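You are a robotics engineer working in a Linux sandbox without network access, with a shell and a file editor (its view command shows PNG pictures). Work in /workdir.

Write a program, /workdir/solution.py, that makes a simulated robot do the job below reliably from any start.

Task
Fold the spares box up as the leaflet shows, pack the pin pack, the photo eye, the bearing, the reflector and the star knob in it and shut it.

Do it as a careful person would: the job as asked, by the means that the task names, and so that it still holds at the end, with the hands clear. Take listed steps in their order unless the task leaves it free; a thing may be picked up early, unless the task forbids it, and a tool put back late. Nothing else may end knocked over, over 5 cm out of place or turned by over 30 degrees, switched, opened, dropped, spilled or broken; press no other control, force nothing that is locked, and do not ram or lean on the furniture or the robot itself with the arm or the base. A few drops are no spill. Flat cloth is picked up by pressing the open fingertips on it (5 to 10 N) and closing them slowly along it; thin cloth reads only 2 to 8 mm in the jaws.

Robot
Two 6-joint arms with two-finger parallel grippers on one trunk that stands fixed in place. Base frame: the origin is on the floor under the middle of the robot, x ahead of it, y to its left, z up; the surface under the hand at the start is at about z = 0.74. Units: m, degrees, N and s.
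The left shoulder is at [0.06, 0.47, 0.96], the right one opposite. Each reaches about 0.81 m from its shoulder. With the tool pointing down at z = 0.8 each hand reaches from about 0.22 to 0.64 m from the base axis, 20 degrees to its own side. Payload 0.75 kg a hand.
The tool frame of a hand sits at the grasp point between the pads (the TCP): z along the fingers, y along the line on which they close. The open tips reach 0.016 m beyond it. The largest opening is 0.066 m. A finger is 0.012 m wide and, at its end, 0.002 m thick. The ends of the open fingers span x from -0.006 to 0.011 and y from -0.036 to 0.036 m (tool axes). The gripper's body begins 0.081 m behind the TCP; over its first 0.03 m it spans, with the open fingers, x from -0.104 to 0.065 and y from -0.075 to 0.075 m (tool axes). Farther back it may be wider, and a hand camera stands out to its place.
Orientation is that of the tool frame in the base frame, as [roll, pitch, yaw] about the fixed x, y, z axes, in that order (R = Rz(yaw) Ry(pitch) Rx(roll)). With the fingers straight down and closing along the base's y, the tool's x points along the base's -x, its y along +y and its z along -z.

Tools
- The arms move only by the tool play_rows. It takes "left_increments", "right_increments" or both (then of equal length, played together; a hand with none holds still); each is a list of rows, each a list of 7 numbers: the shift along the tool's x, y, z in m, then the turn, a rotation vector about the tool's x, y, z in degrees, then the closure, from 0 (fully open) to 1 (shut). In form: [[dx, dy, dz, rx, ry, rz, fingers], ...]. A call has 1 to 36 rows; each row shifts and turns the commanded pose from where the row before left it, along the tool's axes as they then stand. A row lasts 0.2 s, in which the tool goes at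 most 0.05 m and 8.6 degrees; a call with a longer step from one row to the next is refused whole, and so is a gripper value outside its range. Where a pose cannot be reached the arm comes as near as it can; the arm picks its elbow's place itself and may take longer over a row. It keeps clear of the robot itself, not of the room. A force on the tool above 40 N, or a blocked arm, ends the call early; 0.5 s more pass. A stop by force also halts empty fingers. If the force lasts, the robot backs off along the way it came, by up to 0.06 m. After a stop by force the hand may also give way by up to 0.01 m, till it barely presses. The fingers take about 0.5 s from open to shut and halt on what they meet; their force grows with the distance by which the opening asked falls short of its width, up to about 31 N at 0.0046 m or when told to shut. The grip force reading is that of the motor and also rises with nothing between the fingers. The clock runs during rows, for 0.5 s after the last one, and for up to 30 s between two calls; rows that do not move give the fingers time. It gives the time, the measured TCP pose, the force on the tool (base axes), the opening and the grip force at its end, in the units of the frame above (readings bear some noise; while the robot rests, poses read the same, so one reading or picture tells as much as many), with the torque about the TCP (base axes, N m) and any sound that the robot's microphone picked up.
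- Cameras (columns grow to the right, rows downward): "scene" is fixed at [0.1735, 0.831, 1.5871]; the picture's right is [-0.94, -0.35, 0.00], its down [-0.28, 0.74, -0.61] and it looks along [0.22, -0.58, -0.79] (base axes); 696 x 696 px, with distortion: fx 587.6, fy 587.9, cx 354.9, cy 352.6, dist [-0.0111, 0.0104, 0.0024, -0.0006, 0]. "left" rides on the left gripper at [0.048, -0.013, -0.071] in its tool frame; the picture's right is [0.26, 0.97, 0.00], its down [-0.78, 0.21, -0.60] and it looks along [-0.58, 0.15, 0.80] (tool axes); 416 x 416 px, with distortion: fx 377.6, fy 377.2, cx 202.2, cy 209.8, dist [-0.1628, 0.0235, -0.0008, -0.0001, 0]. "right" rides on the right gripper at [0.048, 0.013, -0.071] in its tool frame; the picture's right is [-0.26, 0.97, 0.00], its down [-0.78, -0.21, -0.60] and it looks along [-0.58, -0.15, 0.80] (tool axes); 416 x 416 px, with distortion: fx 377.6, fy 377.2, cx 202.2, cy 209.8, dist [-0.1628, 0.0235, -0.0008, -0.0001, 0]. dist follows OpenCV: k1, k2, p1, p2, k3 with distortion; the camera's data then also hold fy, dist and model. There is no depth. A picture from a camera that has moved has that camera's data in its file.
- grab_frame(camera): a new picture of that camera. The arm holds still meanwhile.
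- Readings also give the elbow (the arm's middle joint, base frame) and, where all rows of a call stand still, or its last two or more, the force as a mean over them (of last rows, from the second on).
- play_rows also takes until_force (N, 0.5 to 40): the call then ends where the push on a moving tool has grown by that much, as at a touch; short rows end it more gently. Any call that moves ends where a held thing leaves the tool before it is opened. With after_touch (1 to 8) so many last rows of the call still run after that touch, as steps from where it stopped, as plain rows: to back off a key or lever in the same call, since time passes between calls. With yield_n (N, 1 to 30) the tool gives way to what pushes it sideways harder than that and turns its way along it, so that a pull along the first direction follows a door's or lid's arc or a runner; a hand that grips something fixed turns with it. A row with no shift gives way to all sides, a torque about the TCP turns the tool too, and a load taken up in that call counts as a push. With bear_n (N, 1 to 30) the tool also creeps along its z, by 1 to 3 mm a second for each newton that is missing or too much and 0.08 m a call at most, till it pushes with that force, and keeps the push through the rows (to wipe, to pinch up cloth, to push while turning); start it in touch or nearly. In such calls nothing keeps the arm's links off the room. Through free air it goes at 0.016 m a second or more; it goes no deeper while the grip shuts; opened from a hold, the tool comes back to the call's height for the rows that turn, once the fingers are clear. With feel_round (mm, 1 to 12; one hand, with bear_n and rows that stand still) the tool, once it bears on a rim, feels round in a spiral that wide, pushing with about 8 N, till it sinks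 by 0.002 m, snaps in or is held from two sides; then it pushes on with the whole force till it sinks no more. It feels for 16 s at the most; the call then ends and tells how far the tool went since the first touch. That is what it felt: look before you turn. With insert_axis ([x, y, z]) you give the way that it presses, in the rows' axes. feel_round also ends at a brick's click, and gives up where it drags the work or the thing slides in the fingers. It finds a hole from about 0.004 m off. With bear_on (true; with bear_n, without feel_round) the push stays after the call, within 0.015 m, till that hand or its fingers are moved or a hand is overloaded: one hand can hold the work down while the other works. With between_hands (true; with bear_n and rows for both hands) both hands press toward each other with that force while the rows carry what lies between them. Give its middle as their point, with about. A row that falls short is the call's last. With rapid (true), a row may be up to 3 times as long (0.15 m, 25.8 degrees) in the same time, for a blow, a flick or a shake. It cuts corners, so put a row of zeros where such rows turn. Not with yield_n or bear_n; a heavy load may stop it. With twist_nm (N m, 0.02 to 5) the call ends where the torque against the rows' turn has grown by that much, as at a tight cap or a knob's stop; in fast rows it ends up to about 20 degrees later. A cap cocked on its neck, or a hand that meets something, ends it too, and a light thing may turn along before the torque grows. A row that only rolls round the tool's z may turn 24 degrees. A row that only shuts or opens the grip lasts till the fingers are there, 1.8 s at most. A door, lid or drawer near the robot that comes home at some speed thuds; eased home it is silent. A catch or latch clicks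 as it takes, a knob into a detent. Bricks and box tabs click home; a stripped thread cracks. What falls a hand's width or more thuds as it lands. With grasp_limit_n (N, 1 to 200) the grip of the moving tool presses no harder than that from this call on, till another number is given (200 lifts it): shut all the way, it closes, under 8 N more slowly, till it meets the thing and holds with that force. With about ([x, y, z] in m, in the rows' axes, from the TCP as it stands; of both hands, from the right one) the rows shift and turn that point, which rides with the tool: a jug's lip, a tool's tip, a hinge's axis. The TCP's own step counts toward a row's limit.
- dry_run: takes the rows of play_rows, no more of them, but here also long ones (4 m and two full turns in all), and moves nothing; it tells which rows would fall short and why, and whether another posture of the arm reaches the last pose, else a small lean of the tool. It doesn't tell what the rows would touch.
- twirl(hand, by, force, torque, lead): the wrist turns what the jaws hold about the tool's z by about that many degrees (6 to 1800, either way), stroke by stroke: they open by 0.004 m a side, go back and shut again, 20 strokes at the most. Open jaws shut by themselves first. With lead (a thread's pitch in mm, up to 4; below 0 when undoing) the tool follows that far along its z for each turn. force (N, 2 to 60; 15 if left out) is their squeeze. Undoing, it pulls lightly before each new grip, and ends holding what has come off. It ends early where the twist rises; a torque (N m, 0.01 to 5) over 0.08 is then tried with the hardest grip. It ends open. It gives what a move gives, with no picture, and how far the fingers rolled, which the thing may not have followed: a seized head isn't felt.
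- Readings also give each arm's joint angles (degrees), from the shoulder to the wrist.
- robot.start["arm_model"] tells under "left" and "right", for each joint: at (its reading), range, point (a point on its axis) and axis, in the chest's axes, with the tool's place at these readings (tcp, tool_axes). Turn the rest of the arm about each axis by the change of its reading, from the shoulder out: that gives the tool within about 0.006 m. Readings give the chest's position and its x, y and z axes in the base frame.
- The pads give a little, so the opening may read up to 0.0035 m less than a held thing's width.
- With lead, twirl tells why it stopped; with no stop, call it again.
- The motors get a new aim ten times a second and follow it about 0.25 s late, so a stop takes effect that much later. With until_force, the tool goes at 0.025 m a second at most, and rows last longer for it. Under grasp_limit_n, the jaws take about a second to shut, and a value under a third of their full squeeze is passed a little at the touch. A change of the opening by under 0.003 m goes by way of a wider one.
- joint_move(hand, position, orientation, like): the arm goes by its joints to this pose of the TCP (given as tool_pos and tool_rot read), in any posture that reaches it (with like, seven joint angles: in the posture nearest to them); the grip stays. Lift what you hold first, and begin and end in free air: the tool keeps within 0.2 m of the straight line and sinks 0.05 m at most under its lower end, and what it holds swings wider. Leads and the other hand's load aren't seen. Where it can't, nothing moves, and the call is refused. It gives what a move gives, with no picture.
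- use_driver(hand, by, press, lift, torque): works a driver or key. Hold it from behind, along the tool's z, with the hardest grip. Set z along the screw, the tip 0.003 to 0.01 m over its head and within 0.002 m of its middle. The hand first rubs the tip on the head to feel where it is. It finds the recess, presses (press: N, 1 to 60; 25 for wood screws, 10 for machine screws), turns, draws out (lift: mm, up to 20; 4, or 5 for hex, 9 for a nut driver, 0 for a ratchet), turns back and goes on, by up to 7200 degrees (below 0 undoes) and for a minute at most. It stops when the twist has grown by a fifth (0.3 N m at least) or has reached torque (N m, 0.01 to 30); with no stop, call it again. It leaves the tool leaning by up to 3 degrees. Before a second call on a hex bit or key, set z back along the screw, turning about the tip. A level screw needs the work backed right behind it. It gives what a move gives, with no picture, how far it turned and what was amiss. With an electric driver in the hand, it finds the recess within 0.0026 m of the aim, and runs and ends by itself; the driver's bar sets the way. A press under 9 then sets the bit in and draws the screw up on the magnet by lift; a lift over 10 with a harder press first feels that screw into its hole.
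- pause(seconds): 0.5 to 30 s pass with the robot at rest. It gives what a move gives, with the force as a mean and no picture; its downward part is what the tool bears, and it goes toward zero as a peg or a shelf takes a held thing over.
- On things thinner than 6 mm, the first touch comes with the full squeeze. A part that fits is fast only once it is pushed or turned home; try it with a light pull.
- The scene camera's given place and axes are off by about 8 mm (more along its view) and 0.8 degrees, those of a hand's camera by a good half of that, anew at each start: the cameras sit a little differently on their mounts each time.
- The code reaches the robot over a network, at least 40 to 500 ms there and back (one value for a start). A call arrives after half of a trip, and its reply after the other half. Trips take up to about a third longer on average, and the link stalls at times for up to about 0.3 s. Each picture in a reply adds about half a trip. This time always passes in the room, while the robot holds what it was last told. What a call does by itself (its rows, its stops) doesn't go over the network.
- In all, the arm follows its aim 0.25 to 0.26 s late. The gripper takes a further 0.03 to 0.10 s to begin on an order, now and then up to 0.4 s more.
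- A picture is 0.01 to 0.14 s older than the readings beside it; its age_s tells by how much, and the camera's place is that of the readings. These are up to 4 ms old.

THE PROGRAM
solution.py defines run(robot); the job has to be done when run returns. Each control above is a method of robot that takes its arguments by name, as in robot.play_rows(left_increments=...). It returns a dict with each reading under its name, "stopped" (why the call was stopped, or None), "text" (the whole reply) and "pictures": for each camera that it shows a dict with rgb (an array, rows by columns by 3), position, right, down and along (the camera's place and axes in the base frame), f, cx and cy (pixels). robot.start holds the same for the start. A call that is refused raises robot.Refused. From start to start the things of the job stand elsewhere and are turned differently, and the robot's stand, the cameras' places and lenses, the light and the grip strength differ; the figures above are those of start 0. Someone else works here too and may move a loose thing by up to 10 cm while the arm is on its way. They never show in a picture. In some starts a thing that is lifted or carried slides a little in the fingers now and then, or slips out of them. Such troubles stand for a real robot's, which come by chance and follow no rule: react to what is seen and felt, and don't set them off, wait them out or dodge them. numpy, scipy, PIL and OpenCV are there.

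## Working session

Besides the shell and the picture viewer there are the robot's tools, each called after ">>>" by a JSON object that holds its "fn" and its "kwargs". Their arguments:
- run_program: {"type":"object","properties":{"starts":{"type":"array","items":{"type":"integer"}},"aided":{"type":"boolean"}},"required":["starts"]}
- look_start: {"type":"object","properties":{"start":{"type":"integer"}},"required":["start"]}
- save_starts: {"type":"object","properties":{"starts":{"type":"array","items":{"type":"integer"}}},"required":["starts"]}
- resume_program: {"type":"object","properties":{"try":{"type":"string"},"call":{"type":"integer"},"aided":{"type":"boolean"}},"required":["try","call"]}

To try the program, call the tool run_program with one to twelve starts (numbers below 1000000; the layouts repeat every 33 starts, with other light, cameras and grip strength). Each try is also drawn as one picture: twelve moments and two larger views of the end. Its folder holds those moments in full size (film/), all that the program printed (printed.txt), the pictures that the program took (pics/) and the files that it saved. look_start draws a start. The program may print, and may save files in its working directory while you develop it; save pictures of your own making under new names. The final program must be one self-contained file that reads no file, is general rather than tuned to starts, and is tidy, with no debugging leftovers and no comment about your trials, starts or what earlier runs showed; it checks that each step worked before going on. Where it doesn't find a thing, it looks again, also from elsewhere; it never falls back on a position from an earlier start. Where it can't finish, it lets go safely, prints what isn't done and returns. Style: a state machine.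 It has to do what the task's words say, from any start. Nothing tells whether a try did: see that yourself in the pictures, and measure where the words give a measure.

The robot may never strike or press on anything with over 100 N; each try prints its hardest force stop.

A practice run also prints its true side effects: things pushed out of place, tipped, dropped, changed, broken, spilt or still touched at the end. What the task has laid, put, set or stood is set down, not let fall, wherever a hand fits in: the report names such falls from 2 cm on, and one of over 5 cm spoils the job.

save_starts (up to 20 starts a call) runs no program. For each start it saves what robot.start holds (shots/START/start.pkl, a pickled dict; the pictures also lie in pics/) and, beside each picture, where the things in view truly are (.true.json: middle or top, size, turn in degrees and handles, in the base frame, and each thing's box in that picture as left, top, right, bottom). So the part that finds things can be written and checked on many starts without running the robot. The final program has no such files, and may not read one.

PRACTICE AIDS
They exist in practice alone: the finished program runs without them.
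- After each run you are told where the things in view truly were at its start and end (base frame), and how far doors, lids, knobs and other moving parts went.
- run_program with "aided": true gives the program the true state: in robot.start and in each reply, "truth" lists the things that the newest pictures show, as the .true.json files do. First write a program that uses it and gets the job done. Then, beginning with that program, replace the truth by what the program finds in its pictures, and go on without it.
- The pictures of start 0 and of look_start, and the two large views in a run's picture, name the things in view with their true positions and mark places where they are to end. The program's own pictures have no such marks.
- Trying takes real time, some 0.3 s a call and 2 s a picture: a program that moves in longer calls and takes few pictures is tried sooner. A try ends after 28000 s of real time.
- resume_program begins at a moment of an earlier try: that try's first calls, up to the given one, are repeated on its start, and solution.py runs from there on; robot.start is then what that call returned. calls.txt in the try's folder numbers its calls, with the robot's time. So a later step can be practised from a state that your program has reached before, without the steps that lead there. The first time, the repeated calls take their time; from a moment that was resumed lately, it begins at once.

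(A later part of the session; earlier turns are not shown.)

>>> {"fn": "run_program", "kwargs": {"starts": [2,4,6,10,14,15,3,8,11,13,16,18], "aided": true}}

```text
start 2: the program ran to its end; ended at 1608 s after 846 calls; force stops 4, the hardest at 49 N; side effects: none; picture: runs/063_start2/film.png
truly, at the start (base frame, m): spares box middle [0.368, 0.387, 0.741], turned -2.0 degrees; pin pack middle [0.563, -0.045, 0.751], turned 57.0 degrees; spares box inside top [0.368, 0.388, 0.743], turned -2.0 degrees; photo eye middle [0.362, -0.099, 0.75], turned 10.0 degrees; bearing middle [0.375, 0.086, 0.748], turned 12.0 degrees; reflector middle [0.52, 0.165, 0.748], turned 9.0 degrees; star knob middle [0.475, 0.026, 0.752], turned 130.0 degrees; spares box front wall middle [0.364, 0.285, 0.741], turned to -0.0 degrees (shut 90.0, open 0.0); spares box right front ear middle [0.473, 0.278, 0.741], turned to -0.0 degrees (shut 90.0, open 0.0); spares box right side middle [0.477, 0.383, 0.741], turned to 0.0 degrees (shut 90.0, open 0.0); spares box wall top middle [0.363, 0.259, 0.741], turned to -0.0 degrees (shut 90.0, open 0.0); spares box inner wall middle [0.363, 0.234, 0.741], turned to 0.0 degrees (shut 90.0, open 0.0); spares box right back ear middle [0.48, 0.484, 0.741], turned to 0.0 degrees (shut 90.0, open 0.0); spares box back wall middle [0.372, 0.488, 0.741], turned to -0.0 degrees (shut 90.0, open 0.0); spares box left front ear middle [0.255, 0.286, 0.741], turned to -0.0 degrees (shut 90.0, open 0.0); spares box left side middle [0.259, 0.39, 0.741], turned to -0.0 degrees (shut 90.0, open 0.0)
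truly, at the end (base frame, m): spares box middle [0.399, -0.009, 0.741], turned 0.0 degrees; pin pack middle [0.346, -0.013, 0.754], turned 90.0 degrees; spares box inside top [0.399, -0.007, 0.743], turned 0.0 degrees; photo eye middle [0.389, -0.028, 0.753], turned 85.0 degrees; bearing middle [0.439, -0.044, 0.751], turned 14.0 degrees; reflector middle [0.446, 0.019, 0.751], turned -91.0 degrees; star knob middle [0.394, 0.024, 0.755], turned 168.0 degrees; spares box left front ear middle [0.329, -0.101, 0.768], turned to 53.4 degrees (shut 90.0, open 0.0); spares box inner wall middle [0.397, -0.159, 0.759], turned to 13.4 degrees (shut 90.0, open 0.0); spares box wall top middle [0.398, -0.136, 0.747], turned to 12.1 degrees (shut 90.0, open 0.0); spares box left lid wing middle [0.32, 0.193, 0.759], turned to 96.4 degrees (shut 90.0, open 0.0); spares box front wall middle [0.398, -0.111, 0.744], turned to 5.3 degrees (shut 90.0, open 0.0); spares box left side middle [0.308, -0.008, 0.764], turned to 78.8 degrees (shut 90.0, open 0.0); spares box left back ear middle [0.333, 0.063, 0.768], turned to 100.6 degrees (shut 90.0, open 0.0); spares box right front ear middle [0.463, -0.102, 0.766], turned to 54.8 degrees (shut 90.0, open 0.0); spares box lid middle [0.4, 0.189, 0.742], turned to -0.0 degrees (shut 90.0, open 0.0)
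truly, parts that move: spares box front wall turns from 90 (shut) to 0 (open) degrees: -0 at the start, -2.8 to 5.9 on the way, 5.3 at the end; spares box right front ear turns from 90 (shut) to 0 (open) degrees: -0 at the start, -48.8 to 91.8 on the way, 54.8 at the end; spares box right side turns from 90 (shut) to 0 (open) degrees: 0 at the start, 0 to 151.6 on the way, 84.9 at the end; spares box wall top turns from 90 (shut) to 0 (open) degrees: -0 at the start, -0 to 15.1 on the way, 12.1 at the end; spares box inner wall turns from 90 (shut) to 0 (open) degrees: 0 at the start, 0 to 30.2 on the way, 13.4 at the end; spares box right back ear turns from 90 (shut) to 0 (open) degrees: 0 at the start, -48.8 to 172 on the way, 101.4 at the end; spares box back wall turns from 90 (shut) to 0 (open) degrees: -0 at the start, -1 to 0.7 on the way, 0 at the end; spares box left front ear turns from 90 (shut) to 0 (open) degrees: -0 at the start, -46.8 to 88.1 on the way, 53.4 at the end
variant 126
#96 folding up the sides: the box is not as it was
#283 folding in the front ears: stopped in row 16 (right hand): the force on the tool passed its limit at 40 N (the
#307 folding in the front ears: stopped in row 15 (right hand): the force on the tool passed its limit at 40 N (the
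#331 folding in the front ears: stopped in row 16 (right hand): the force on the tool passed its limit at 40 N (the
#429 SKIP roll_front
#650 SKIP crease_lid
#679 raising the back wall: the flap is not in the fingers
#695 raising the back wall: the flap is not in the fingers
#711 raising the back wall: the flap is not in the fingers
#727 raising the back wall: the flap is not in the fingers
#743 raising the back wall: the flap is not in the fingers
#750 SKIP raise_back
#840 shutting the lid: the right hand cannot reach [404. -62. 182.]
#840 Not done: shutting the lid.
END #846 t=1608 real 2401s cpu 90s shut {'survey': 1, 'calibrate': 2, 'make_room': 1, 'fold_sides': 16, 'fold_front_ears': 18, 'lift_front': 2, 'roll_front': 3, 'crease_lid': 20, 'fold_back_ears': 2, 'raise_back': 6, 'pack': 5, 'shut': 1}

start 4: the program ran to its end; ended at 1465 s after 761 calls; force stops 5, the hardest at 40 N; side effects: none; picture: runs/063_start4/film.png
truly, at the start (base frame, m): spares box middle [0.376, 0.266, 0.741], turned -20.0 degrees; pin pack middle [0.409, -0.298, 0.751], turned 103.0 degrees; spares box inside top [0.376, 0.267, 0.743], turned -20.0 degrees; photo eye middle [0.289, 0.007, 0.75], turned -153.0 degrees; bearing middle [0.549, -0.149, 0.748], turned -130.0 degrees; reflector middle [0.356, -0.171, 0.748], turned -69.0 degrees; star knob middle [0.423, -0.037, 0.752], turned 49.0 degrees; spares box wall top middle [0.331, 0.146, 0.741], turned to -0.0 degrees (shut 90.0, open 0.0); spares box inner wall middle [0.323, 0.122, 0.741], turned to 0.0 degrees (shut 90.0, open 0.0); spares box front wall middle [0.34, 0.17, 0.741], turned to -0.0 degrees (shut 90.0, open 0.0); spares box left front ear middle [0.237, 0.206, 0.741], turned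 to -0.0 degrees (shut 90.0, open 0.0); spares box right front ear middle [0.442, 0.13, 0.741], turned to -0.0 degrees (shut 90.0, open 0.0); spares box left side middle [0.273, 0.304, 0.741], turned to 0.0 degrees (shut 90.0, open 0.0); spares box right side middle [0.478, 0.228, 0.741], turned to 0.0 degrees (shut 90.0, open 0.0); spares box back wall middle [0.411, 0.361, 0.741], turned to -0.0 degrees (shut 90.0, open 0.0); spares box left back ear middle [0.308, 0.398, 0.741], turned to 0.0 degrees (shut 90.0, open 0.0)
truly, at the end (base frame, m): spares box middle [0.373, 0.005, 0.741], turned 3.0 degrees; pin pack middle [0.321, 0.002, 0.754], turned -87.0 degrees; spares box inside top [0.373, 0.006, 0.743], turned 3.0 degrees; photo eye middle [0.369, -0.009, 0.753], turned 87.0 degrees; bearing middle [0.416, -0.024, 0.751], turned -72.0 degrees; reflector middle [0.418, 0.034, 0.751], turned -86.0 degrees; star knob middle [0.367, 0.041, 0.755], turned 92.0 degrees; spares box left front ear middle [0.307, -0.095, 0.767], turned to 43.6 degrees (shut 90.0, open 0.0); spares box inner wall middle [0.381, -0.145, 0.758], turned to 15.3 degrees (shut 90.0, open 0.0); spares box left lid wing middle [0.29, 0.054, 0.848], turned to 95.5 degrees (shut 90.0, open 0.0); spares box left back ear middle [0.266, 0.097, 0.761], turned to -27.4 degrees (shut 90.0, open 0.0); spares box wall top middle [0.38, -0.123, 0.746], turned to 10.4 degrees (shut 90.0, open 0.0); spares box front wall middle [0.379, -0.097, 0.743], turned to 4.9 degrees (shut 90.0, open 0.0); spares box left side middle [0.283, 0.0, 0.764], turned to 79.1 degrees (shut 90.0, open 0.0); spares box lid flap middle [0.371, 0.041, 0.937], turned to -0.4 degrees (shut 90.0, open 0.0); spares box lid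 middle [0.37, 0.075, 0.851], turned to 45.9 degrees (shut 90.0, open 0.0)
truly, parts that move: spares box wall top turns from 90 (shut) to 0 (open) degrees: -0 at the start, -0.1 to 15 on the way, 10.4 at the end; spares box inner wall turns from 90 (shut) to 0 (open) degrees: 0 at the start, -0.1 to 31.8 on the way, 15.3 at the end; spares box front wall turns from 90 (shut) to 0 (open) degrees: -0 at the start, -7.2 to 4.9 on the way, 4.9 at the end; spares box left front ear turns from 90 (shut) to 0 (open) degrees: -0 at the start, -64.7 to 88.2 on the way, 43.6 at the end; spares box right front ear turns from 90 (shut) to 0 (open) degrees: -0 at the start, -49.2 to 86.4 on the way, 42.7 at the end; spares box left side turns from 90 (shut) to 0 (open) degrees: 0 at the start, 0 to 156.4 on the way, 79.1 at the end; spares box right side turns from 90 (shut) to 0 (open) degrees: 0 at the start, 0 to 151.9 on the way, 78.2 at the end; spares box back wall turns from 90 (shut) to 0 (open) degrees: -0 at the start, -0.6 to 109.5 on the way, 65.8 at the end
variant 126
#44 folding up the sides: stopped in row 8 (left hand): the force on the tool passed its limit at 40 N (the readin
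#186 folding in the front ears: stopped in row 18 (right hand): the force on the tool passed its limit at 40 N (the
#210 folding in the front ears: stopped in row 15 (right hand): the force on the tool passed its limit at 40 N (the
#340 SKIP roll_front
#537 folding in the back ears: a pose was out of reach
#552 folding in the back ears: a pose was out of reach
#568 folding in the back ears: a pose was out of reach
#583 folding in the back ears: a pose was out of reach
#598 folding in the back ears: a pose was out of reach
#605 SKIP fold_back_ears
#740 shutting the lid: the right hand cannot reach [376. -38. 184.]
#755 shutting the lid: the right hand cannot reach [376. -38. 184.]
#755 Not done: shutting the lid.
END #761 t=1465 real 2278s cpu 93s shut {'survey': 1, 'calibrate': 2, 'make_room': 1, 'fold_sides': 10, 'fold_front_ears': 15, 'lift_front': 3, 'roll_front': 3, 'crease_lid': 16, 'fold_back_ears': 6, 'raise_back': 2, 'pack': 6, 'shut': 3}

start 6: the program ran to its end; ended at 1541 s after 739 calls; force stops 3, the hardest at 40 N; side effects: none; picture: runs/063_start6/film.png
truly, at the start (base frame, m): spares box middle [0.335, 0.202, 0.741], turned 12.0 degrees; pin pack middle [0.364, -0.047, 0.751], turned -42.0 degrees; spares box inside top [0.335, 0.204, 0.743], turned 12.0 degrees; photo eye middle [0.297, -0.21, 0.75], turned -80.0 degrees; bearing middle [0.462, -0.095, 0.748], turned 41.0 degrees; reflector middle [0.551, -0.054, 0.748], turned -83.0 degrees; star knob middle [0.436, -0.239, 0.752], turned 146.0 degrees; spares box front wall middle [0.357, 0.103, 0.741], turned to -0.0 degrees (shut 90.0, open 0.0); spares box left side middle [0.229, 0.178, 0.741], turned to 0.0 degrees (shut 90.0, open 0.0); spares box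 wall top middle [0.363, 0.077, 0.741], turned to -0.0 degrees (shut 90.0, open 0.0); spares box left front ear middle [0.251, 0.077, 0.741], turned to -0.0 degrees (shut 90.0, open 0.0); spares box inner wall middle [0.368, 0.052, 0.741], turned to 0.0 degrees (shut 90.0, open 0.0); spares box right side middle [0.442, 0.226, 0.741], turned to 0.0 degrees (shut 90.0, open 0.0); spares box back wall middle [0.313, 0.301, 0.741], turned to -0.0 degrees (shut 90.0, open 0.0); spares box right front ear middle [0.464, 0.124, 0.741], turned to -0.0 degrees (shut 90.0, open 0.0); spares box left back ear middle [0.207, 0.277, 0.741], turned to 0.0 degrees (shut 90.0, open 0.0)
truly, at the end (base frame, m): spares box middle [0.407, 0.018, 0.741], turned 0.0 degrees; pin pack middle [0.355, 0.012, 0.754], turned -90.0 degrees; spares box inside top [0.407, 0.019, 0.743], turned 0.0 degrees; photo eye middle [0.397, -0.013, 0.753], turned -93.0 degrees; bearing middle [0.448, -0.013, 0.751], turned 87.0 degrees; reflector middle [0.461, 0.032, 0.751], turned -92.0 degrees; star knob middle [0.404, 0.055, 0.755], turned -157.0 degrees; inert cartridge middle [0.311, -0.735, 0.754], turned 3.0 degrees; inert cartridge middle [0.345, -0.735, 0.754], turned 3.0 degrees; inert cartridge middle [0.277, -0.735, 0.754], turned 3.0 degrees; inert cartridge middle [0.379, -0.735, 0.754], turned 3.0 degrees; inert cartridge middle [0.413, -0.735, 0.754], turned 3.0 degrees; grooved rubber pad middle [0.345, -0.735, 0.745], turned -90.0 degrees; pierced side plate middle [0.5, -0.79, 0.825], turned 0.0 degrees; pierced side plate middle [0.55, -0.79, 0.825], turned 0.0 degrees; slotted plate stand middle [0.525, -0.79, 0.754], turned -90.0 degrees
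truly, parts that move: spares box front wall turns from 90 (shut) to 0 (open) degrees: -0 at the start, -8.2 to 4.2 on the way, 3.5 at the end; spares box left side turns from 90 (shut) to 0 (open) degrees: 0 at the start, 0 to 147.7 on the way, 87.8 at the end; spares box wall top turns from 90 (shut) to 0 (open) degrees: -0 at the start, -0.1 to 14.9 on the way, 10.9 at the end; spares box left front ear turns from 90 (shut) to 0 (open) degrees: -0 at the start, -32.6 to 86.3 on the way, 50.2 at the end; spares box inner wall turns from 90 (shut) to 0 (open) degrees: 0 at the start, 0 to 34.5 on the way, 16.9 at the end; spares box right side turns from 90 (shut) to 0 (open) degrees: 0 at the start, 0 to 157.4 on the way, 89.8 at the end; spares box back wall turns from 90 (shut) to 0 (open) degrees: -0 at the start, -0.5 to 101.2 on the way, 84.7 at the end; spares box right front ear turns from 90 (shut) to 0 (open) degrees: -0 at the start, -67.7 to 86.2 on the way, 50.3 at the end
variant 126
#236 folding in the front ears: the box is not as it was
#252 folding in the front ears: stopped in row 15 (right hand): the force on the tool passed its limit at 40 N (the
#276 folding in the front ears: stopped in row 17 (right hand): the force on the tool passed its limit at 40 N (the
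#300 folding in the front ears: stopped in row 15 (right hand): the force on the tool passed its limit at 40 N (the
#393 SKIP roll_front
#725 shutting the lid: the box is not as it was
#732 shutting the lid: the box is not as it was
#736 shutting the lid: the box is not to be seen
#737 shutting the lid: the box is not to be seen
#738 shutting the lid: the box is not to be seen
#739 shutting the lid: the box is not to be seen
#739 Not done: shutting the lid.
END #739 t=1538 real 2437s cpu 107s shut {'survey': 1, 'calibrate': 2, 'make_room': 2, 'fold_sides': 14, 'fold_front_ears': 14, 'lift_front': 2, 'roll_front': 3, 'crease_lid': 14, 'fold_back_ears': 4, 'raise_back': 3, 'pack': 6, 'shut': 3}

start 10: the program ran to its end; ended at 812 s after 361 calls; force stops 7, the hardest at 41 N; side effects: none; picture: runs/063_start10/film.png
truly, at the start (base frame, m): spares box middle [0.405, 0.284, 0.741], turned 56.0 degrees; pin pack middle [0.302, 0.092, 0.751], turned -173.0 degrees; spares box inside top [0.404, 0.285, 0.743], turned 56.0 degrees; photo eye middle [0.432, -0.182, 0.75], turned -62.0 degrees; bearing middle [0.612, -0.069, 0.748], turned 176.0 degrees; reflector middle [0.299, 0.006, 0.748], turned 99.0 degrees; star knob middle [0.461, -0.096, 0.752], turned -143.0 degrees; spares box left side middle [0.344, 0.194, 0.741], turned to 0.0 degrees (shut 90.0, open 0.0); spares box left back ear middle [0.26, 0.251, 0.741], turned to 0.0 degrees (shut 90.0, open 0.0); spares box back wall middle [0.321, 0.341, 0.741], turned to -0.0 degrees (shut 90.0, open 0.0); spares box left front ear middle [0.43, 0.135, 0.741], turned to -0.0 degrees (shut 90.0, open 0.0); spares box front wall middle [0.489, 0.226, 0.741], turned to -0.0 degrees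 (shut 90.0, open 0.0); spares box wall top middle [0.511, 0.211, 0.741], turned to -0.0 degrees (shut 90.0, open 0.0); spares box inner wall middle [0.532, 0.197, 0.741], turned to 0.0 degrees (shut 90.0, open 0.0); spares box left lid wing middle [0.183, 0.316, 0.741], turned to 0.0 degrees (shut 90.0, open 0.0); spares box right side middle [0.467, 0.374, 0.741], turned to -0.0 degrees (shut 90.0, open 0.0)
truly, at the end (base frame, m): spares box middle [0.4, 0.022, 0.741], turned 2.0 degrees; pin pack middle [0.335, -0.24, 0.751], turned -139.0 degrees; spares box inside top [0.4, 0.024, 0.743], turned 2.0 degrees; photo eye middle [0.463, -0.214, 0.75], turned -147.0 degrees; bearing middle [0.612, -0.069, 0.748], turned 176.0 degrees; reflector middle [0.395, -0.296, 0.748], turned 28.0 degrees; star knob middle [0.503, -0.286, 0.752], turned -162.0 degrees; spares box left lid wing middle [0.293, 0.219, 0.742], turned to 0.1 degrees (shut 90.0, open 0.0); spares box lid flap middle [0.388, 0.312, 0.742], turned to 0.0 degrees (shut 90.0, open 0.0); spares box left back ear middle [0.298, 0.117, 0.763], turned to -26.1 degrees (shut 90.0, open 0.0); spares box lid middle [0.392, 0.22, 0.742], turned to -0.0 degrees (shut 90.0, open 0.0); spares box back wall middle [0.396, 0.124, 0.742], turned to 0.0 degrees (shut 90.0, open 0.0); spares box right lid wing middle [0.491, 0.227, 0.742], turned to 0.1 degrees (shut 90.0, open 0.0); spares box left side middle [0.313, 0.019, 0.764], turned to 87.7 degrees (shut 90.0, open 0.0); spares box right back ear middle [0.492, 0.126, 0.764], turned to -21.0 degrees (shut 90.0, open 0.0); spares box left front ear middle [0.34, -0.073, 0.765], turned to 53.0 degrees (shut 90.0, open 0.0)
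truly, parts that move: spares box left side turns from 90 (shut) to 0 (open) degrees: 0 at the start, 0 to 154.4 on the way, 87.7 at the end; spares box left back ear turns from 90 (shut) to 0 (open) degrees: 0 at the start, -57.7 to 0.1 on the way, -26.1 at the end; spares box back wall turns from 90 (shut) to 0 (open) degrees: -0 at the start, -0.1 to 2.1 on the way, 0 at the end; spares box left front ear turns from 90 (shut) to 0 (open) degrees: -0 at the start, -57.7 to 81.6 on the way, 53 at the end; spares box front wall turns from 90 (shut) to 0 (open) degrees: -0 at the start, -8.8 to 0.6 on the way, 0 at the end; spares box wall top turns from 90 (shut) to 0 (open) degrees: -0 at the start, -0 to 5.6 on the way, 1.3 at the end; spares box inner wall turns from 90 (shut) to 0 (open) degrees: 0 at the start, 0 to 2.1 on the way, 1.2 at the end; spares box left lid wing turns from 90 (shut) to 0 (open) degrees: 0 at the start, 0 to 0.1 on the way, 0.1 at the end
variant 126
#177 folding in the front ears: stopped in row 17 (right hand): the force on the tool passed its limit at 40 N (the
#208 folding in the front ears: stopped in row 13 (right hand): the force on the tool passed its limit at 41 N (the
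#232 folding in the front ears: stopped in row 16 (right hand): the force on the tool passed its limit at 40 N (the
#256 folding in the front ears: stopped in row 15 (right hand): the force on the tool passed its limit at 40 N (the
#280 folding in the front ears: stopped in row 16 (right hand): the force on the tool passed its limit at 40 N (the
#304 folding in the front ears: stopped in row 17 (right hand): the force on the tool passed its limit at 40 N (the
#328 folding in the front ears: stopped in row 17 (right hand): the force on the tool passed its limit at 40 N (the
#355 Not done: folding in the front ears, lifting the front wall, rolling the front wall in, creasing the wings and
END #361 t=811 real 1212s cpu 37s fold_front_ears {'survey': 1, 'calibrate': 2, 'make_room': 2, 'fold_sides': 9, 'fold_front_ears': 21}

start 14: the program ran to its end; ended at 536 s after 240 calls; force stops 2, the hardest at 40 N; side effects: none; picture: runs/063_start14/film.png
truly, at the start (base frame, m): spares box middle [0.414, 0.35, 0.741], turned -4.0 degrees; pin pack middle [0.369, 0.097, 0.751], turned -164.0 degrees; spares box inside top [0.414, 0.351, 0.743], turned -4.0 degrees; photo eye middle [0.289, 0.021, 0.75], turned -103.0 degrees; bearing middle [0.412, -0.018, 0.748], turned -119.0 degrees; reflector middle [0.272, 0.136, 0.748], turned 33.0 degrees; star knob middle [0.627, 0.235, 0.752], turned -70.0 degrees; spares box back wall middle [0.421, 0.451, 0.741], turned to -0.0 degrees (shut 90.0, open 0.0); spares box right side middle [0.523, 0.342, 0.741], turned to 0.0 degrees (shut 90.0, open 0.0); spares box right back ear middle [0.53, 0.443, 0.741], turned to 0.0 degrees (shut 90.0, open 0.0); spares box front wall middle [0.407, 0.248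, 0.741], turned to -0.0 degrees (shut 90.0, open 0.0); spares box left side middle [0.305, 0.357, 0.741], turned to 0.0 degrees (shut 90.0, open 0.0); spares box left back ear middle [0.313, 0.458, 0.741], turned to 0.0 degrees (shut 90.0, open 0.0); spares box lid middle [0.428, 0.547, 0.741], turned to 0.0 degrees (shut 90.0, open 0.0); spares box right front ear middle [0.515, 0.238, 0.741], turned to -0.0 degrees (shut 90.0, open 0.0); spares box right lid wing middle [0.527, 0.543, 0.741], turned to 0.0 degrees (shut 90.0, open 0.0)
truly, at the end (base frame, m): spares box middle [0.439, 0.053, 0.742], turned 17.0 degrees; pin pack middle [0.534, -0.163, 0.751], turned -147.0 degrees; spares box inside top [0.439, 0.055, 0.744], turned 17.0 degrees; photo eye middle [0.608, -0.025, 0.75], turned -145.0 degrees; bearing middle [0.631, -0.176, 0.748], turned -143.0 degrees; reflector middle [0.599, 0.374, 0.748], turned 171.0 degrees; star knob middle [0.627, 0.235, 0.752], turned -70.0 degrees; spares box left lid wing middle [0.286, 0.217, 0.742], turned to 0.1 degrees (shut 90.0, open 0.0); spares box left back ear middle [0.316, 0.117, 0.766], turned to -33.5 degrees (shut 90.0, open 0.0); spares box lid flap middle [0.355, 0.331, 0.742], turned to 0.0 degrees (shut 90.0, open 0.0); spares box lid middle [0.381, 0.243, 0.742], turned to -0.1 degrees (shut 90.0, open 0.0); spares box left side middle [0.357, 0.028, 0.765], turned to 92.4 degrees (shut 90.0, open 0.0); spares box left front ear middle [0.389, -0.071, 0.764], turned to 3.8 degrees (shut 90.0, open 0.0); spares box back wall middle [0.41, 0.15, 0.742], turned to -0.6 degrees (shut 90.0, open 0.0)
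truly, parts that move: spares box back wall turns from 90 (shut) to 0 (open) degrees: -0 at the start, -1.1 to 1.8 on the way, -0.6 at the end; spares box right side turns from 90 (shut) to 0 (open) degrees: 0 at the start, 0 to 156.2 on the way, 77 at the end; spares box right back ear turns from 90 (shut) to 0 (open) degrees: 0 at the start, -63.8 to 0.7 on the way, -30.2 at the end; spares box front wall turns from 90 (shut) to 0 (open) degrees: -0 at the start, -7.5 to 1.1 on the way, 0.4 at the end; spares box left side turns from 90 (shut) to 0 (open) degrees: 0 at the start, 0 to 156.1 on the way, 92.4 at the end; spares box left back ear turns from 90 (shut) to 0 (open) degrees: 0 at the start, -63.8 to 0.1 on the way, -33.5 at the end; spares box lid turns from 90 (shut) to 0 (open) degrees: 0 at the start, -0.1 to 0 on the way, -0.1 at the end; spares box right front ear turns from 90 (shut) to 0 (open) degrees: -0 at the start, -63.8 to 0.3 on the way, -18.9 at the end
variant 126
#188 folding in the front ears: stopped in row 18 (right hand): the force on the tool passed its limit at 40 N (the
#195 folding in the front ears: there is no way to move the photo eye
#200 folding in the front ears: the fingers came down on the photo eye
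#206 folding in the front ears: there is no way to move the photo eye
#210 folding in the front ears: there is no way to move the photo eye
#213 folding in the front ears: there is no way to move the photo eye
#219 folding in the front ears: there is no way to move the photo eye
#225 folding in the front ears: there is no way to move the photo eye
#231 folding in the front ears: there is no way to move the photo eye
#237 Not done: folding in the front ears, lifting the front wall, rolling the front wall in, creasing the wings and
END #240 t=536 real 852s cpu 32s fold_front_ears {'survey': 1, 'calibrate': 2, 'make_room': 1, 'fold_sides': 10, 'fold_front_ears': 21}

start 15: the program ran to its end; ended at 862 s after 354 calls; force stops 1, the hardest at 40 N; side effects: none; picture: runs/063_start15/film.png
truly, at the start (base frame, m): spares box middle [0.363, 0.205, 0.741], turned -5.0 degrees; pin pack middle [0.397, -0.115, 0.751], turned -95.0 degrees; spares box inside top [0.363, 0.207, 0.743], turned -5.0 degrees; photo eye middle [0.593, -0.128, 0.75], turned -3.0 degrees; bearing middle [0.351, 0.003, 0.748], turned -80.0 degrees; reflector middle [0.478, 0.002, 0.748], turned 147.0 degrees; star knob middle [0.284, -0.083, 0.752], turned -114.0 degrees; spares box back wall middle [0.371, 0.307, 0.741], turned to -0.0 degrees (shut 90.0, open 0.0); spares box front wall middle [0.354, 0.104, 0.741], turned to -0.0 degrees (shut 90.0, open 0.0); spares box left side middle [0.254, 0.215, 0.741], turned to 0.0 degrees (shut 90.0, open 0.0); spares box right side middle [0.471, 0.196, 0.741], turned to 0.0 degrees (shut 90.0, open 0.0); spares box wall top middle [0.351, 0.078, 0.741], turned to -0.0 degrees (shut 90.0, open 0.0); spares box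 left back ear middle [0.263, 0.315, 0.741], turned to 0.0 degrees (shut 90.0, open 0.0); spares box right back ear middle [0.48, 0.297, 0.741], turned to 0.0 degrees (shut 90.0, open 0.0); spares box left front ear middle [0.245, 0.111, 0.741], turned to -0.0 degrees (shut 90.0, open 0.0); spares box right front ear middle [0.462, 0.092, 0.741], turned to -0.0 degrees (shut 90.0, open 0.0)
truly, at the end (base frame, m): spares box middle [0.341, -0.136, 0.755], turned 12.0 degrees; pin pack middle [0.621, -0.202, 0.751], turned -154.0 degrees; spares box inside top [0.341, -0.134, 0.756], turned 12.0 degrees; photo eye middle [0.6, -0.15, 0.75], turned 41.0 degrees; bearing middle [0.323, -0.206, 0.748], turned -92.0 degrees; reflector middle [0.503, -0.199, 0.748], turned -165.0 degrees; star knob middle [0.601, -0.046, 0.752], turned -178.0 degrees; spares box inner wall middle [0.374, -0.285, 0.766], turned to 0.9 degrees (shut 90.0, open 0.0); spares box left front ear middle [0.281, -0.254, 0.787], turned to 3.8 degrees (shut 90.0, open 0.0); spares box wall top middle [0.369, -0.26, 0.763], turned to -0.1 degrees (shut 90.0, open 0.0); spares box front wall middle [0.363, -0.235, 0.761], turned to 0.8 degrees (shut 90.0, open 0.0); spares box right front ear middle [0.446, -0.208, 0.788], turned to 45.8 degrees (shut 90.0, open 0.0); spares box left side middle [0.257, -0.153, 0.78], turned to 89.4 degrees (shut 90.0, open 0.0); inert cartridge middle [0.413, -0.785, 0.754], turned 3.0 degrees; grooved rubber pad middle [0.345, -0.785, 0.745], turned -90.0 degrees; spares box right side middle [0.44, -0.113, 0.768], turned to 48.6 degrees (shut 90.0, open 0.0)
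truly, parts that move: spares box back wall turns from 90 (shut) to 0 (open) degrees: -0 at the start, -0.2 to 2.7 on the way, 1.3 at the end; spares box front wall turns from 90 (shut) to 0 (open) degrees: -0 at the start, -7 to 2.1 on the way, 0.8 at the end; spares box left side turns from 90 (shut) to 0 (open) degrees: 0 at the start, 0 to 155.3 on the way, 89.4 at the end; spares box right side turns from 90 (shut) to 0 (open) degrees: 0 at the start, 0 to 149.8 on the way, 48.6 at the end; spares box wall top turns from 90 (shut) to 0 (open) degrees: -0 at the start, -0.1 to 3.1 on the way, -0.1 at the end; spares box left back ear turns from 90 (shut) to 0 (open) degrees: 0 at the start, -61.2 to 0.5 on the way, -31.8 at the end; spares box right back ear turns from 90 (shut) to 0 (open) degrees: 0 at the start, -33.7 to 0.3 on the way, -6.4 at the end; spares box left front ear turns from 90 (shut) to 0 (open) degrees: -0 at the start, -61.3 to 24.1 on the way, 3.8 at the end
variant 126
#224 folding in the front ears: stopped in row 17 (right hand): the force on the tool passed its limit at 40 N (the
#238 folding in the front ears: the star knob has slipped
#248 folding in the front ears: the bearing is not where it was
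#263 folding in the front ears: a part is not to be found
#278 folding in the front ears: a part is not to be found
#293 folding in the front ears: a part is not to be found
#308 folding in the front ears: a part is not to be found
#323 folding in the front ears: a part is not to be found
#338 folding in the front ears: a part is not to be found
#353 folding in the front ears: a part is not to be found
#353 Not done: folding in the front ears, lifting the front wall, rolling the front wall in, creasing the wings and
END #354 t=862 real 1248s cpu 45s fold_front_ears {'survey': 1, 'calibrate': 2, 'make_room': 3, 'fold_sides': 13, 'fold_front_ears': 13}

start 3: the program ran to its end; ended at 726 s after 362 calls; force stops 8, the hardest at 40 N; side effects: none; picture: runs/063_start3/film.png
truly, at the start (base frame, m): spares box middle [0.397, 0.282, 0.741], turned -20.0 degrees; pin pack middle [0.423, -0.139, 0.751], turned -86.0 degrees; spares box inside top [0.398, 0.283, 0.743], turned -20.0 degrees; photo eye middle [0.506, -0.06, 0.75], turned -136.0 degrees; bearing middle [0.578, -0.203, 0.748], turned 11.0 degrees; reflector middle [0.572, 0.019, 0.748], turned -24.0 degrees; star knob middle [0.427, 0.003, 0.752], turned -128.0 degrees; spares box inner wall middle [0.345, 0.138, 0.741], turned to 0.0 degrees (shut 90.0, open 0.0); spares box wall top middle [0.354, 0.162, 0.741], turned to -0.0 degrees (shut 90.0, open 0.0); spares box front wall middle [0.362, 0.186, 0.741], turned to -0.0 degrees (shut 90.0, open 0.0); spares box left front ear middle [0.259, 0.221, 0.741], turned to -0.0 degrees (shut 90.0, open 0.0); spares box right front ear middle [0.464, 0.146, 0.741], turned to -0.0 degrees (shut 90.0, open 0.0); spares box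 left side middle [0.295, 0.319, 0.741], turned to 0.0 degrees (shut 90.0, open 0.0); spares box right side middle [0.5, 0.244, 0.741], turned to 0.0 degrees (shut 90.0, open 0.0); spares box back wall middle [0.432, 0.377, 0.741], turned to -0.0 degrees (shut 90.0, open 0.0); spares box left back ear middle [0.329, 0.414, 0.741], turned to 0.0 degrees (shut 90.0, open 0.0)
truly, at the end (base frame, m): spares box middle [0.43, 0.032, 0.742], turned 6.0 degrees; pin pack middle [0.443, -0.233, 0.751], turned -149.0 degrees; spares box inside top [0.43, 0.033, 0.743], turned 6.0 degrees; photo eye middle [0.492, -0.291, 0.75], turned -157.0 degrees; bearing middle [0.578, -0.203, 0.748], turned 11.0 degrees; reflector middle [0.55, 0.625, 0.748], turned 17.0 degrees; star knob middle [0.315, -0.222, 0.752], turned -136.0 degrees; spares box left lid wing middle [0.311, 0.221, 0.742], turned to 0.1 degrees (shut 90.0, open 0.0); spares box left back ear middle [0.322, 0.118, 0.764], turned to -30.4 degrees (shut 90.0, open 0.0); spares box left front ear middle [0.358, -0.081, 0.764], turned to 3.9 degrees (shut 90.0, open 0.0); spares box left side middle [0.345, 0.023, 0.764], turned to 91.7 degrees (shut 90.0, open 0.0); spares box lid middle [0.41, 0.229, 0.741], turned to -0.0 degrees (shut 90.0, open 0.0); spares box inner wall middle [0.446, -0.121, 0.742], turned to 1.3 degrees (shut 90.0, open 0.0); spares box lid flap middle [0.4, 0.32, 0.741], turned to 0.0 degrees (shut 90.0, open 0.0); spares box wall top middle [0.444, -0.095, 0.742], turned to 0.8 degrees (shut 90.0, open 0.0); spares box back wall middle [0.42, 0.133, 0.741], turned to 0.0 degrees (shut 90.0, open 0.0)
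truly, parts that move: spares box inner wall turns from 90 (shut) to 0 (open) degrees: 0 at the start, 0 to 1.8 on the way, 1.3 at the end; spares box wall top turns from 90 (shut) to 0 (open) degrees: -0 at the start, -0.1 to 5.1 on the way, 0.8 at the end; spares box front wall turns from 90 (shut) to 0 (open) degrees: -0 at the start, -8.3 to 0.8 on the way, -0.1 at the end; spares box left front ear turns from 90 (shut) to 0 (open) degrees: -0 at the start, -62.1 to 29.7 on the way, 3.9 at the end; spares box right front ear turns from 90 (shut) to 0 (open) degrees: -0 at the start, -58.4 to 0.4 on the way, -29.1 at the end; spares box left side turns from 90 (shut) to 0 (open) degrees: 0 at the start, 0 to 155.7 on the way, 91.7 at the end; spares box right side turns from 90 (shut) to 0 (open) degrees: 0 at the start, 0 to 154.5 on the way, 90.7 at the end; spares box back wall turns from 90 (shut) to 0 (open) degrees: -0 at the start, -0.2 to 1.9 on the way, 0 at the end
variant 142
#187 folding in the front ears: stopped in row 16 (right hand): the force on the tool passed its limit at 40 N (the
#211 folding in the front ears: stopped in row 15 (right hand): the force on the tool passed its limit at 40 N (the
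#235 folding in the front ears: stopped in row 13 (right hand): the force on the tool passed its limit at 40 N (the
#259 folding in the front ears: stopped in row 15 (right hand): the force on the tool passed its limit at 40 N (the
#283 folding in the front ears: stopped in row 16 (right hand): the force on the tool passed its limit at 40 N (the
#307 folding in the front ears: stopped in row 17 (right hand): the force on the tool passed its limit at 40 N (the
#331 folding in the front ears: stopped in row 16 (right hand): the force on the tool passed its limit at 40 N (the
#355 folding in the front ears: stopped in row 14 (right hand): the force on the tool passed its limit at 40 N (the
#362 Not done: folding in the front ears, lifting the front wall, rolling the front wall in, creasing the wings and
END #362 t=726 real 1211s cpu 41s fold_front_ears {'survey': 1, 'calibrate': 2, 'make_room': 1, 'fold_sides': 10, 'fold_front_ears': 21}

start 8: the program ran to its end; ended at 963 s after 435 calls; force stops 7, the hardest at 40 N; side effects: none; picture: runs/063_start8/film.png
truly, at the start (base frame, m): spares box middle [0.416, 0.326, 0.741], turned -1.0 degrees; pin pack middle [0.518, -0.13, 0.751], turned -27.0 degrees; spares box inside top [0.416, 0.327, 0.743], turned -1.0 degrees; photo eye middle [0.273, -0.093, 0.75], turned -100.0 degrees; bearing middle [0.495, 0.024, 0.748], turned 135.0 degrees; reflector middle [0.583, 0.039, 0.748], turned -77.0 degrees; star knob middle [0.406, -0.022, 0.752], turned -34.0 degrees; spares box wall top middle [0.413, 0.198, 0.741], turned to -0.0 degrees (shut 90.0, open 0.0); spares box inner wall middle [0.412, 0.172, 0.741], turned to 0.0 degrees (shut 90.0, open 0.0); spares box front wall middle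 [0.413, 0.224, 0.741], turned to -0.0 degrees (shut 90.0, open 0.0); spares box left front ear middle [0.304, 0.224, 0.741], turned to -0.0 degrees (shut 90.0, open 0.0); spares box left side middle [0.307, 0.328, 0.741], turned to 0.0 degrees (shut 90.0, open 0.0); spares box right front ear middle [0.522, 0.219, 0.741], turned to -0.0 degrees (shut 90.0, open 0.0); spares box right side middle [0.525, 0.323, 0.741], turned to 0.0 degrees (shut 90.0, open 0.0); spares box back wall middle [0.418, 0.427, 0.741], turned to -0.0 degrees (shut 90.0, open 0.0); spares box left back ear middle [0.309, 0.429, 0.741], turned to 0.0 degrees (shut 90.0, open 0.0)
truly, at the end (base frame, m): spares box middle [0.392, 0.003, 0.741], turned -1.0 degrees; pin pack middle [0.472, -0.233, 0.751], turned 31.0 degrees; spares box inside top [0.392, 0.004, 0.743], turned -1.0 degrees; photo eye middle [0.327, -0.249, 0.75], turned -139.0 degrees; bearing middle [0.486, -0.314, 0.748], turned 104.0 degrees; reflector middle [0.547, 0.356, 0.748], turned -14.0 degrees; star knob middle [0.386, -0.302, 0.752], turned -59.0 degrees; spares box left front ear middle [0.306, -0.1, 0.764], turned to 4.5 degrees (shut 90.0, open 0.0); spares box inner wall middle [0.389, -0.15, 0.743], turned to 1.3 degrees (shut 90.0, open 0.0); spares box wall top middle [0.39, -0.125, 0.742], turned to 1.0 degrees (shut 90.0, open 0.0); spares box front wall middle [0.39, -0.099, 0.742], turned to 0.1 degrees (shut 90.0, open 0.0); spares box left side middle [0.306, 0.004, 0.764], turned to 90.7 degrees (shut 90.0, open 0.0); spares box right front ear middle [0.491, -0.099, 0.764], turned to -31.4 degrees (shut 90.0, open 0.0); spares box right side middle [0.478, 0.001, 0.764], turned to 91.5 degrees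 (shut 90.0, open 0.0)
truly, parts that move: spares box wall top turns from 90 (shut) to 0 (open) degrees: -0 at the start, -0.1 to 4.8 on the way, 1 at the end; spares box inner wall turns from 90 (shut) to 0 (open) degrees: 0 at the start, 0 to 2.2 on the way, 1.3 at the end; spares box front wall turns from 90 (shut) to 0 (open) degrees: -0 at the start, -8.4 to 0.5 on the way, 0.1 at the end; spares box left front ear turns from 90 (shut) to 0 (open) degrees: -0 at the start, -53.7 to 29.7 on the way, 4.5 at the end; spares box left side turns from 90 (shut) to 0 (open) degrees: 0 at the start, 0 to 153.1 on the way, 90.7 at the end; spares box right front ear turns from 90 (shut) to 0 (open) degrees: -0 at the start, -59.7 to 0.3 on the way, -31.4 at the end; spares box right side turns from 90 (shut) to 0 (open) degrees: 0 at the start, 0 to 154.8 on the way, 91.5 at the end; spares box back wall turns from 90 (shut) to 0 (open) degrees: -0 at the start, -0.2 to 2 on the way, 0 at the end
variant 142
#234 folding in the front ears: the box is not as it was
#255 folding in the front ears: the box is not as it was
#273 folding in the front ears: stopped in row 15 (right hand): the force on the tool passed its limit at 40 N (the
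#310 folding in the front ears: stopped in row 15 (right hand): the force on the tool passed its limit at 40 N (the
#336 folding in the front ears: stopped in row 16 (right hand): the force on the tool passed its limit at 40 N (the
#362 folding in the front ears: stopped in row 15 (right hand): the force on the tool passed its limit at 40 N (the
#388 folding in the front ears: stopped in row 15 (right hand): the force on the tool passed its limit at 40 N (the
#414 folding in the front ears: stopped in row 15 (right hand): the force on the tool passed its limit at 40 N (the
#431 Not done: folding in the front ears, lifting the front wall, rolling the front wall in, creasing the wings and
END #435 t=963 real 1395s cpu 39s fold_front_ears {'survey': 1, 'calibrate': 2, 'make_room': 1, 'fold_sides': 13, 'fold_front_ears': 21}

start 11: the program ran to its end; ended at 965 s after 411 calls; force stops 6, the hardest at 40 N; side effects: none; picture: runs/063_start11/film.png
truly, at the start (base frame, m): spares box middle [0.34, 0.233, 0.741], turned 7.0 degrees; pin pack middle [0.343, -0.052, 0.751], turned 172.0 degrees; spares box inside top [0.34, 0.235, 0.743], turned 7.0 degrees; photo eye middle [0.372, -0.308, 0.75], turned 64.0 degrees; bearing middle [0.594, -0.253, 0.748], turned 72.0 degrees; reflector middle [0.337, -0.169, 0.748], turned -147.0 degrees; star knob middle [0.467, 0.023, 0.752], turned -123.0 degrees; spares box left front ear middle [0.245, 0.116, 0.741], turned to -0.0 degrees (shut 90.0, open 0.0); spares box wall top middle [0.356, 0.107, 0.741], turned to -0.0 degrees (shut 90.0, open 0.0); spares box inner wall middle [0.359, 0.082, 0.741], turned to 0.0 degrees (shut 90.0, open 0.0); spares box front wall middle [0.353, 0.132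, 0.741], turned to -0.0 degrees (shut 90.0, open 0.0); spares box left side middle [0.232, 0.22, 0.741], turned to 0.0 degrees (shut 90.0, open 0.0); spares box right front ear middle [0.461, 0.144, 0.741], turned to -0.0 degrees (shut 90.0, open 0.0); spares box right side middle [0.448, 0.247, 0.741], turned to 0.0 degrees (shut 90.0, open 0.0); spares box left back ear middle [0.219, 0.32, 0.741], turned to 0.0 degrees (shut 90.0, open 0.0); spares box back wall middle [0.327, 0.334, 0.741], turned to -0.0 degrees (shut 90.0, open 0.0)
truly, at the end (base frame, m): spares box middle [0.387, 0.012, 0.742], turned -1.0 degrees; pin pack middle [0.467, -0.212, 0.751], turned -148.0 degrees; spares box inside top [0.387, 0.014, 0.743], turned -1.0 degrees; photo eye middle [0.372, -0.308, 0.75], turned 64.0 degrees; bearing middle [0.594, -0.253, 0.748], turned 72.0 degrees; reflector middle [0.451, -0.312, 0.748], turned -157.0 degrees; star knob middle [0.323, -0.215, 0.752], turned -126.0 degrees; inert cartridge middle [0.295, -0.835, 0.754], turned 3.0 degrees; inert cartridge middle [0.261, -0.835, 0.754], turned 3.0 degrees; inert cartridge middle [0.329, -0.835, 0.754], turned 3.0 degrees; inert cartridge middle [0.227, -0.835, 0.754], turned 3.0 degrees; inert cartridge middle [0.363, -0.835, 0.754], turned 3.0 degrees; grooved rubber pad middle [0.295, -0.835, 0.745], turned -90.0 degrees; spares box lid flap middle [0.39, 0.303, 0.741], turned to 0.0 degrees (shut 90.0, open 0.0); pierced side plate middle [0.45, -0.89, 0.825], turned 0.0 degrees; pierced side plate middle [0.5, -0.89, 0.825], turned 0.0 degrees
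truly, parts that move: spares box left front ear turns from 90 (shut) to 0 (open) degrees: -0 at the start, -38.8 to 43.1 on the way, 19.1 at the end; spares box wall top turns from 90 (shut) to 0 (open) degrees: -0 at the start, -0 to 4.9 on the way, 1.3 at the end; spares box inner wall turns from 90 (shut) to 0 (open) degrees: 0 at the start, 0 to 1.9 on the way, 1.2 at the end; spares box front wall turns from 90 (shut) to 0 (open) degrees: -0 at the start, -7.9 to 0.7 on the way, 0 at the end; spares box left side turns from 90 (shut) to 0 (open) degrees: 0 at the start, 0 to 151.1 on the way, 89.5 at the end; spares box right front ear turns from 90 (shut) to 0 (open) degrees: -0 at the start, -33.6 to 0.1 on the way, -14.1 at the end; spares box right side turns from 90 (shut) to 0 (open) degrees: 0 at the start, 0 to 149.9 on the way, 87.5 at the end; spares box left back ear turns from 90 (shut) to 0 (open) degrees: 0 at the start, -17.1 to 0.4 on the way, -16.9 at the end
variant 142
#211 folding in the front ears: the box is not as it was
#230 folding in the front ears: the box is not as it was
#257 folding in the front ears: the box is not as it was
#273 folding in the front ears: stopped in row 14 (right hand): the force on the tool passed its limit at 40 N (the
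#297 folding in the front ears: stopped in row 14 (right hand): the force on the tool passed its limit at 40 N (the
#321 folding in the front ears: stopped in row 14 (right hand): the force on the tool passed its limit at 40 N (the
#345 folding in the front ears: stopped in row 14 (right hand): the force on the tool passed its limit at 40 N (the
#369 folding in the front ears: stopped in row 14 (right hand): the force on the tool passed its limit at 40 N (the
#393 folding in the front ears: stopped in row 14 (right hand): the force on the tool passed its limit at 40 N (the
#408 Not done: folding in the front ears, lifting the front wall, rolling the front wall in, creasing the wings and
END #411 t=964 real 1398s cpu 42s fold_front_ears {'survey': 1, 'calibrate': 2, 'make_room': 1, 'fold_sides': 12, 'fold_front_ears': 21}

start 13: the program ran to its end; ended at 767 s after 382 calls; force stops 6, the hardest at 40 N; side effects: none; picture: runs/063_start13/film.png
truly, at the start (base frame, m): spares box middle [0.393, 0.298, 0.741], turned -36.0 degrees; pin pack middle [0.318, -0.165, 0.751], turned -119.0 degrees; spares box inside top [0.394, 0.3, 0.743], turned -36.0 degrees; photo eye middle [0.442, -0.198, 0.75], turned -43.0 degrees; bearing middle [0.437, -0.085, 0.748], turned 61.0 degrees; reflector middle [0.328, -0.022, 0.748], turned -158.0 degrees; star knob middle [0.542, -0.084, 0.752], turned 96.0 degrees; spares box front wall middle [0.332, 0.216, 0.741], turned to -0.0 degrees (shut 90.0, open 0.0); spares box wall top middle [0.317, 0.196, 0.741], turned to -0.0 degrees (shut 90.0, open 0.0); spares box inner wall middle [0.302, 0.175, 0.741], turned to 0.0 degrees (shut 90.0, open 0.0); spares box right front ear middle [0.419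, 0.15, 0.741], turned to -0.0 degrees (shut 90.0, open 0.0); spares box right side middle [0.481, 0.233, 0.741], turned to 0.0 degrees (shut 90.0, open 0.0); spares box left front ear middle [0.243, 0.279, 0.741], turned to -0.0 degrees (shut 90.0, open 0.0); spares box left side middle [0.305, 0.363, 0.741], turned to 0.0 degrees (shut 90.0, open 0.0); spares box back wall middle [0.453, 0.38, 0.741], turned to -0.0 degrees (shut 90.0, open 0.0); spares box right back ear middle [0.54, 0.315, 0.741], turned to 0.0 degrees (shut 90.0, open 0.0)
truly, at the end (base frame, m): spares box middle [0.438, 0.039, 0.742], turned 7.0 degrees; pin pack middle [0.344, -0.256, 0.751], turned -142.0 degrees; spares box inside top [0.438, 0.041, 0.743], turned 7.0 degrees; photo eye middle [0.482, -0.225, 0.75], turned 30.0 degrees; bearing middle [0.426, -0.315, 0.748], turned 38.0 degrees; reflector middle [0.51, -0.315, 0.748], turned -159.0 degrees; star knob middle [0.521, -0.396, 0.752], turned 67.0 degrees; spares box left front ear middle [0.366, -0.074, 0.764], turned to 4.0 degrees (shut 90.0, open 0.0); spares box left lid wing middle [0.316, 0.227, 0.742], turned to 0.1 degrees (shut 90.0, open 0.0); spares box left back ear middle [0.33, 0.126, 0.764], turned to -24.8 degrees (shut 90.0, open 0.0); spares box inner wall middle [0.456, -0.113, 0.742], turned to 1.3 degrees (shut 90.0, open 0.0); spares box left side middle [0.352, 0.029, 0.764], turned to 90.6 degrees (shut 90.0, open 0.0); spares box wall top middle [0.453, -0.088, 0.742], turned to 1.1 degrees (shut 90.0, open 0.0); spares box front wall middle [0.45, -0.062, 0.742], turned to -0.2 degrees (shut 90.0, open 0.0); spares box lid middle [0.415, 0.236, 0.741], turned to 0.0 degrees (shut 90.0, open 0.0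); spares box lid flap middle [0.404, 0.327, 0.742], turned to 0.0 degrees (shut 90.0, open 0.0)
truly, parts that move: spares box front wall turns from 90 (shut) to 0 (open) degrees: -0 at the start, -8.2 to 0.7 on the way, -0.2 at the end; spares box wall top turns from 90 (shut) to 0 (open) degrees: -0 at the start, -0 to 4.4 on the way, 1.1 at the end; spares box inner wall turns from 90 (shut) to 0 (open) degrees: 0 at the start, 0 to 2.3 on the way, 1.3 at the end; spares box right front ear turns from 90 (shut) to 0 (open) degrees: -0 at the start, -38 to 0.2 on the way, -14.8 at the end; spares box right side turns from 90 (shut) to 0 (open) degrees: 0 at the start, 0 to 151 on the way, 88.4 at the end; spares box left front ear turns from 90 (shut) to 0 (open) degrees: -0 at the start, -49.6 to 26.8 on the way, 4 at the end; spares box left side turns from 90 (shut) to 0 (open) degrees: 0 at the start, 0 to 151.9 on the way, 90.6 at the end; spares box back wall turns from 90 (shut) to 0 (open) degrees: -0 at the start, -0.4 to 2 on the way, 0 at the end
variant 142
#229 folding in the front ears: stopped in row 11 (right hand): the force on the tool passed its limit at 40 N (the
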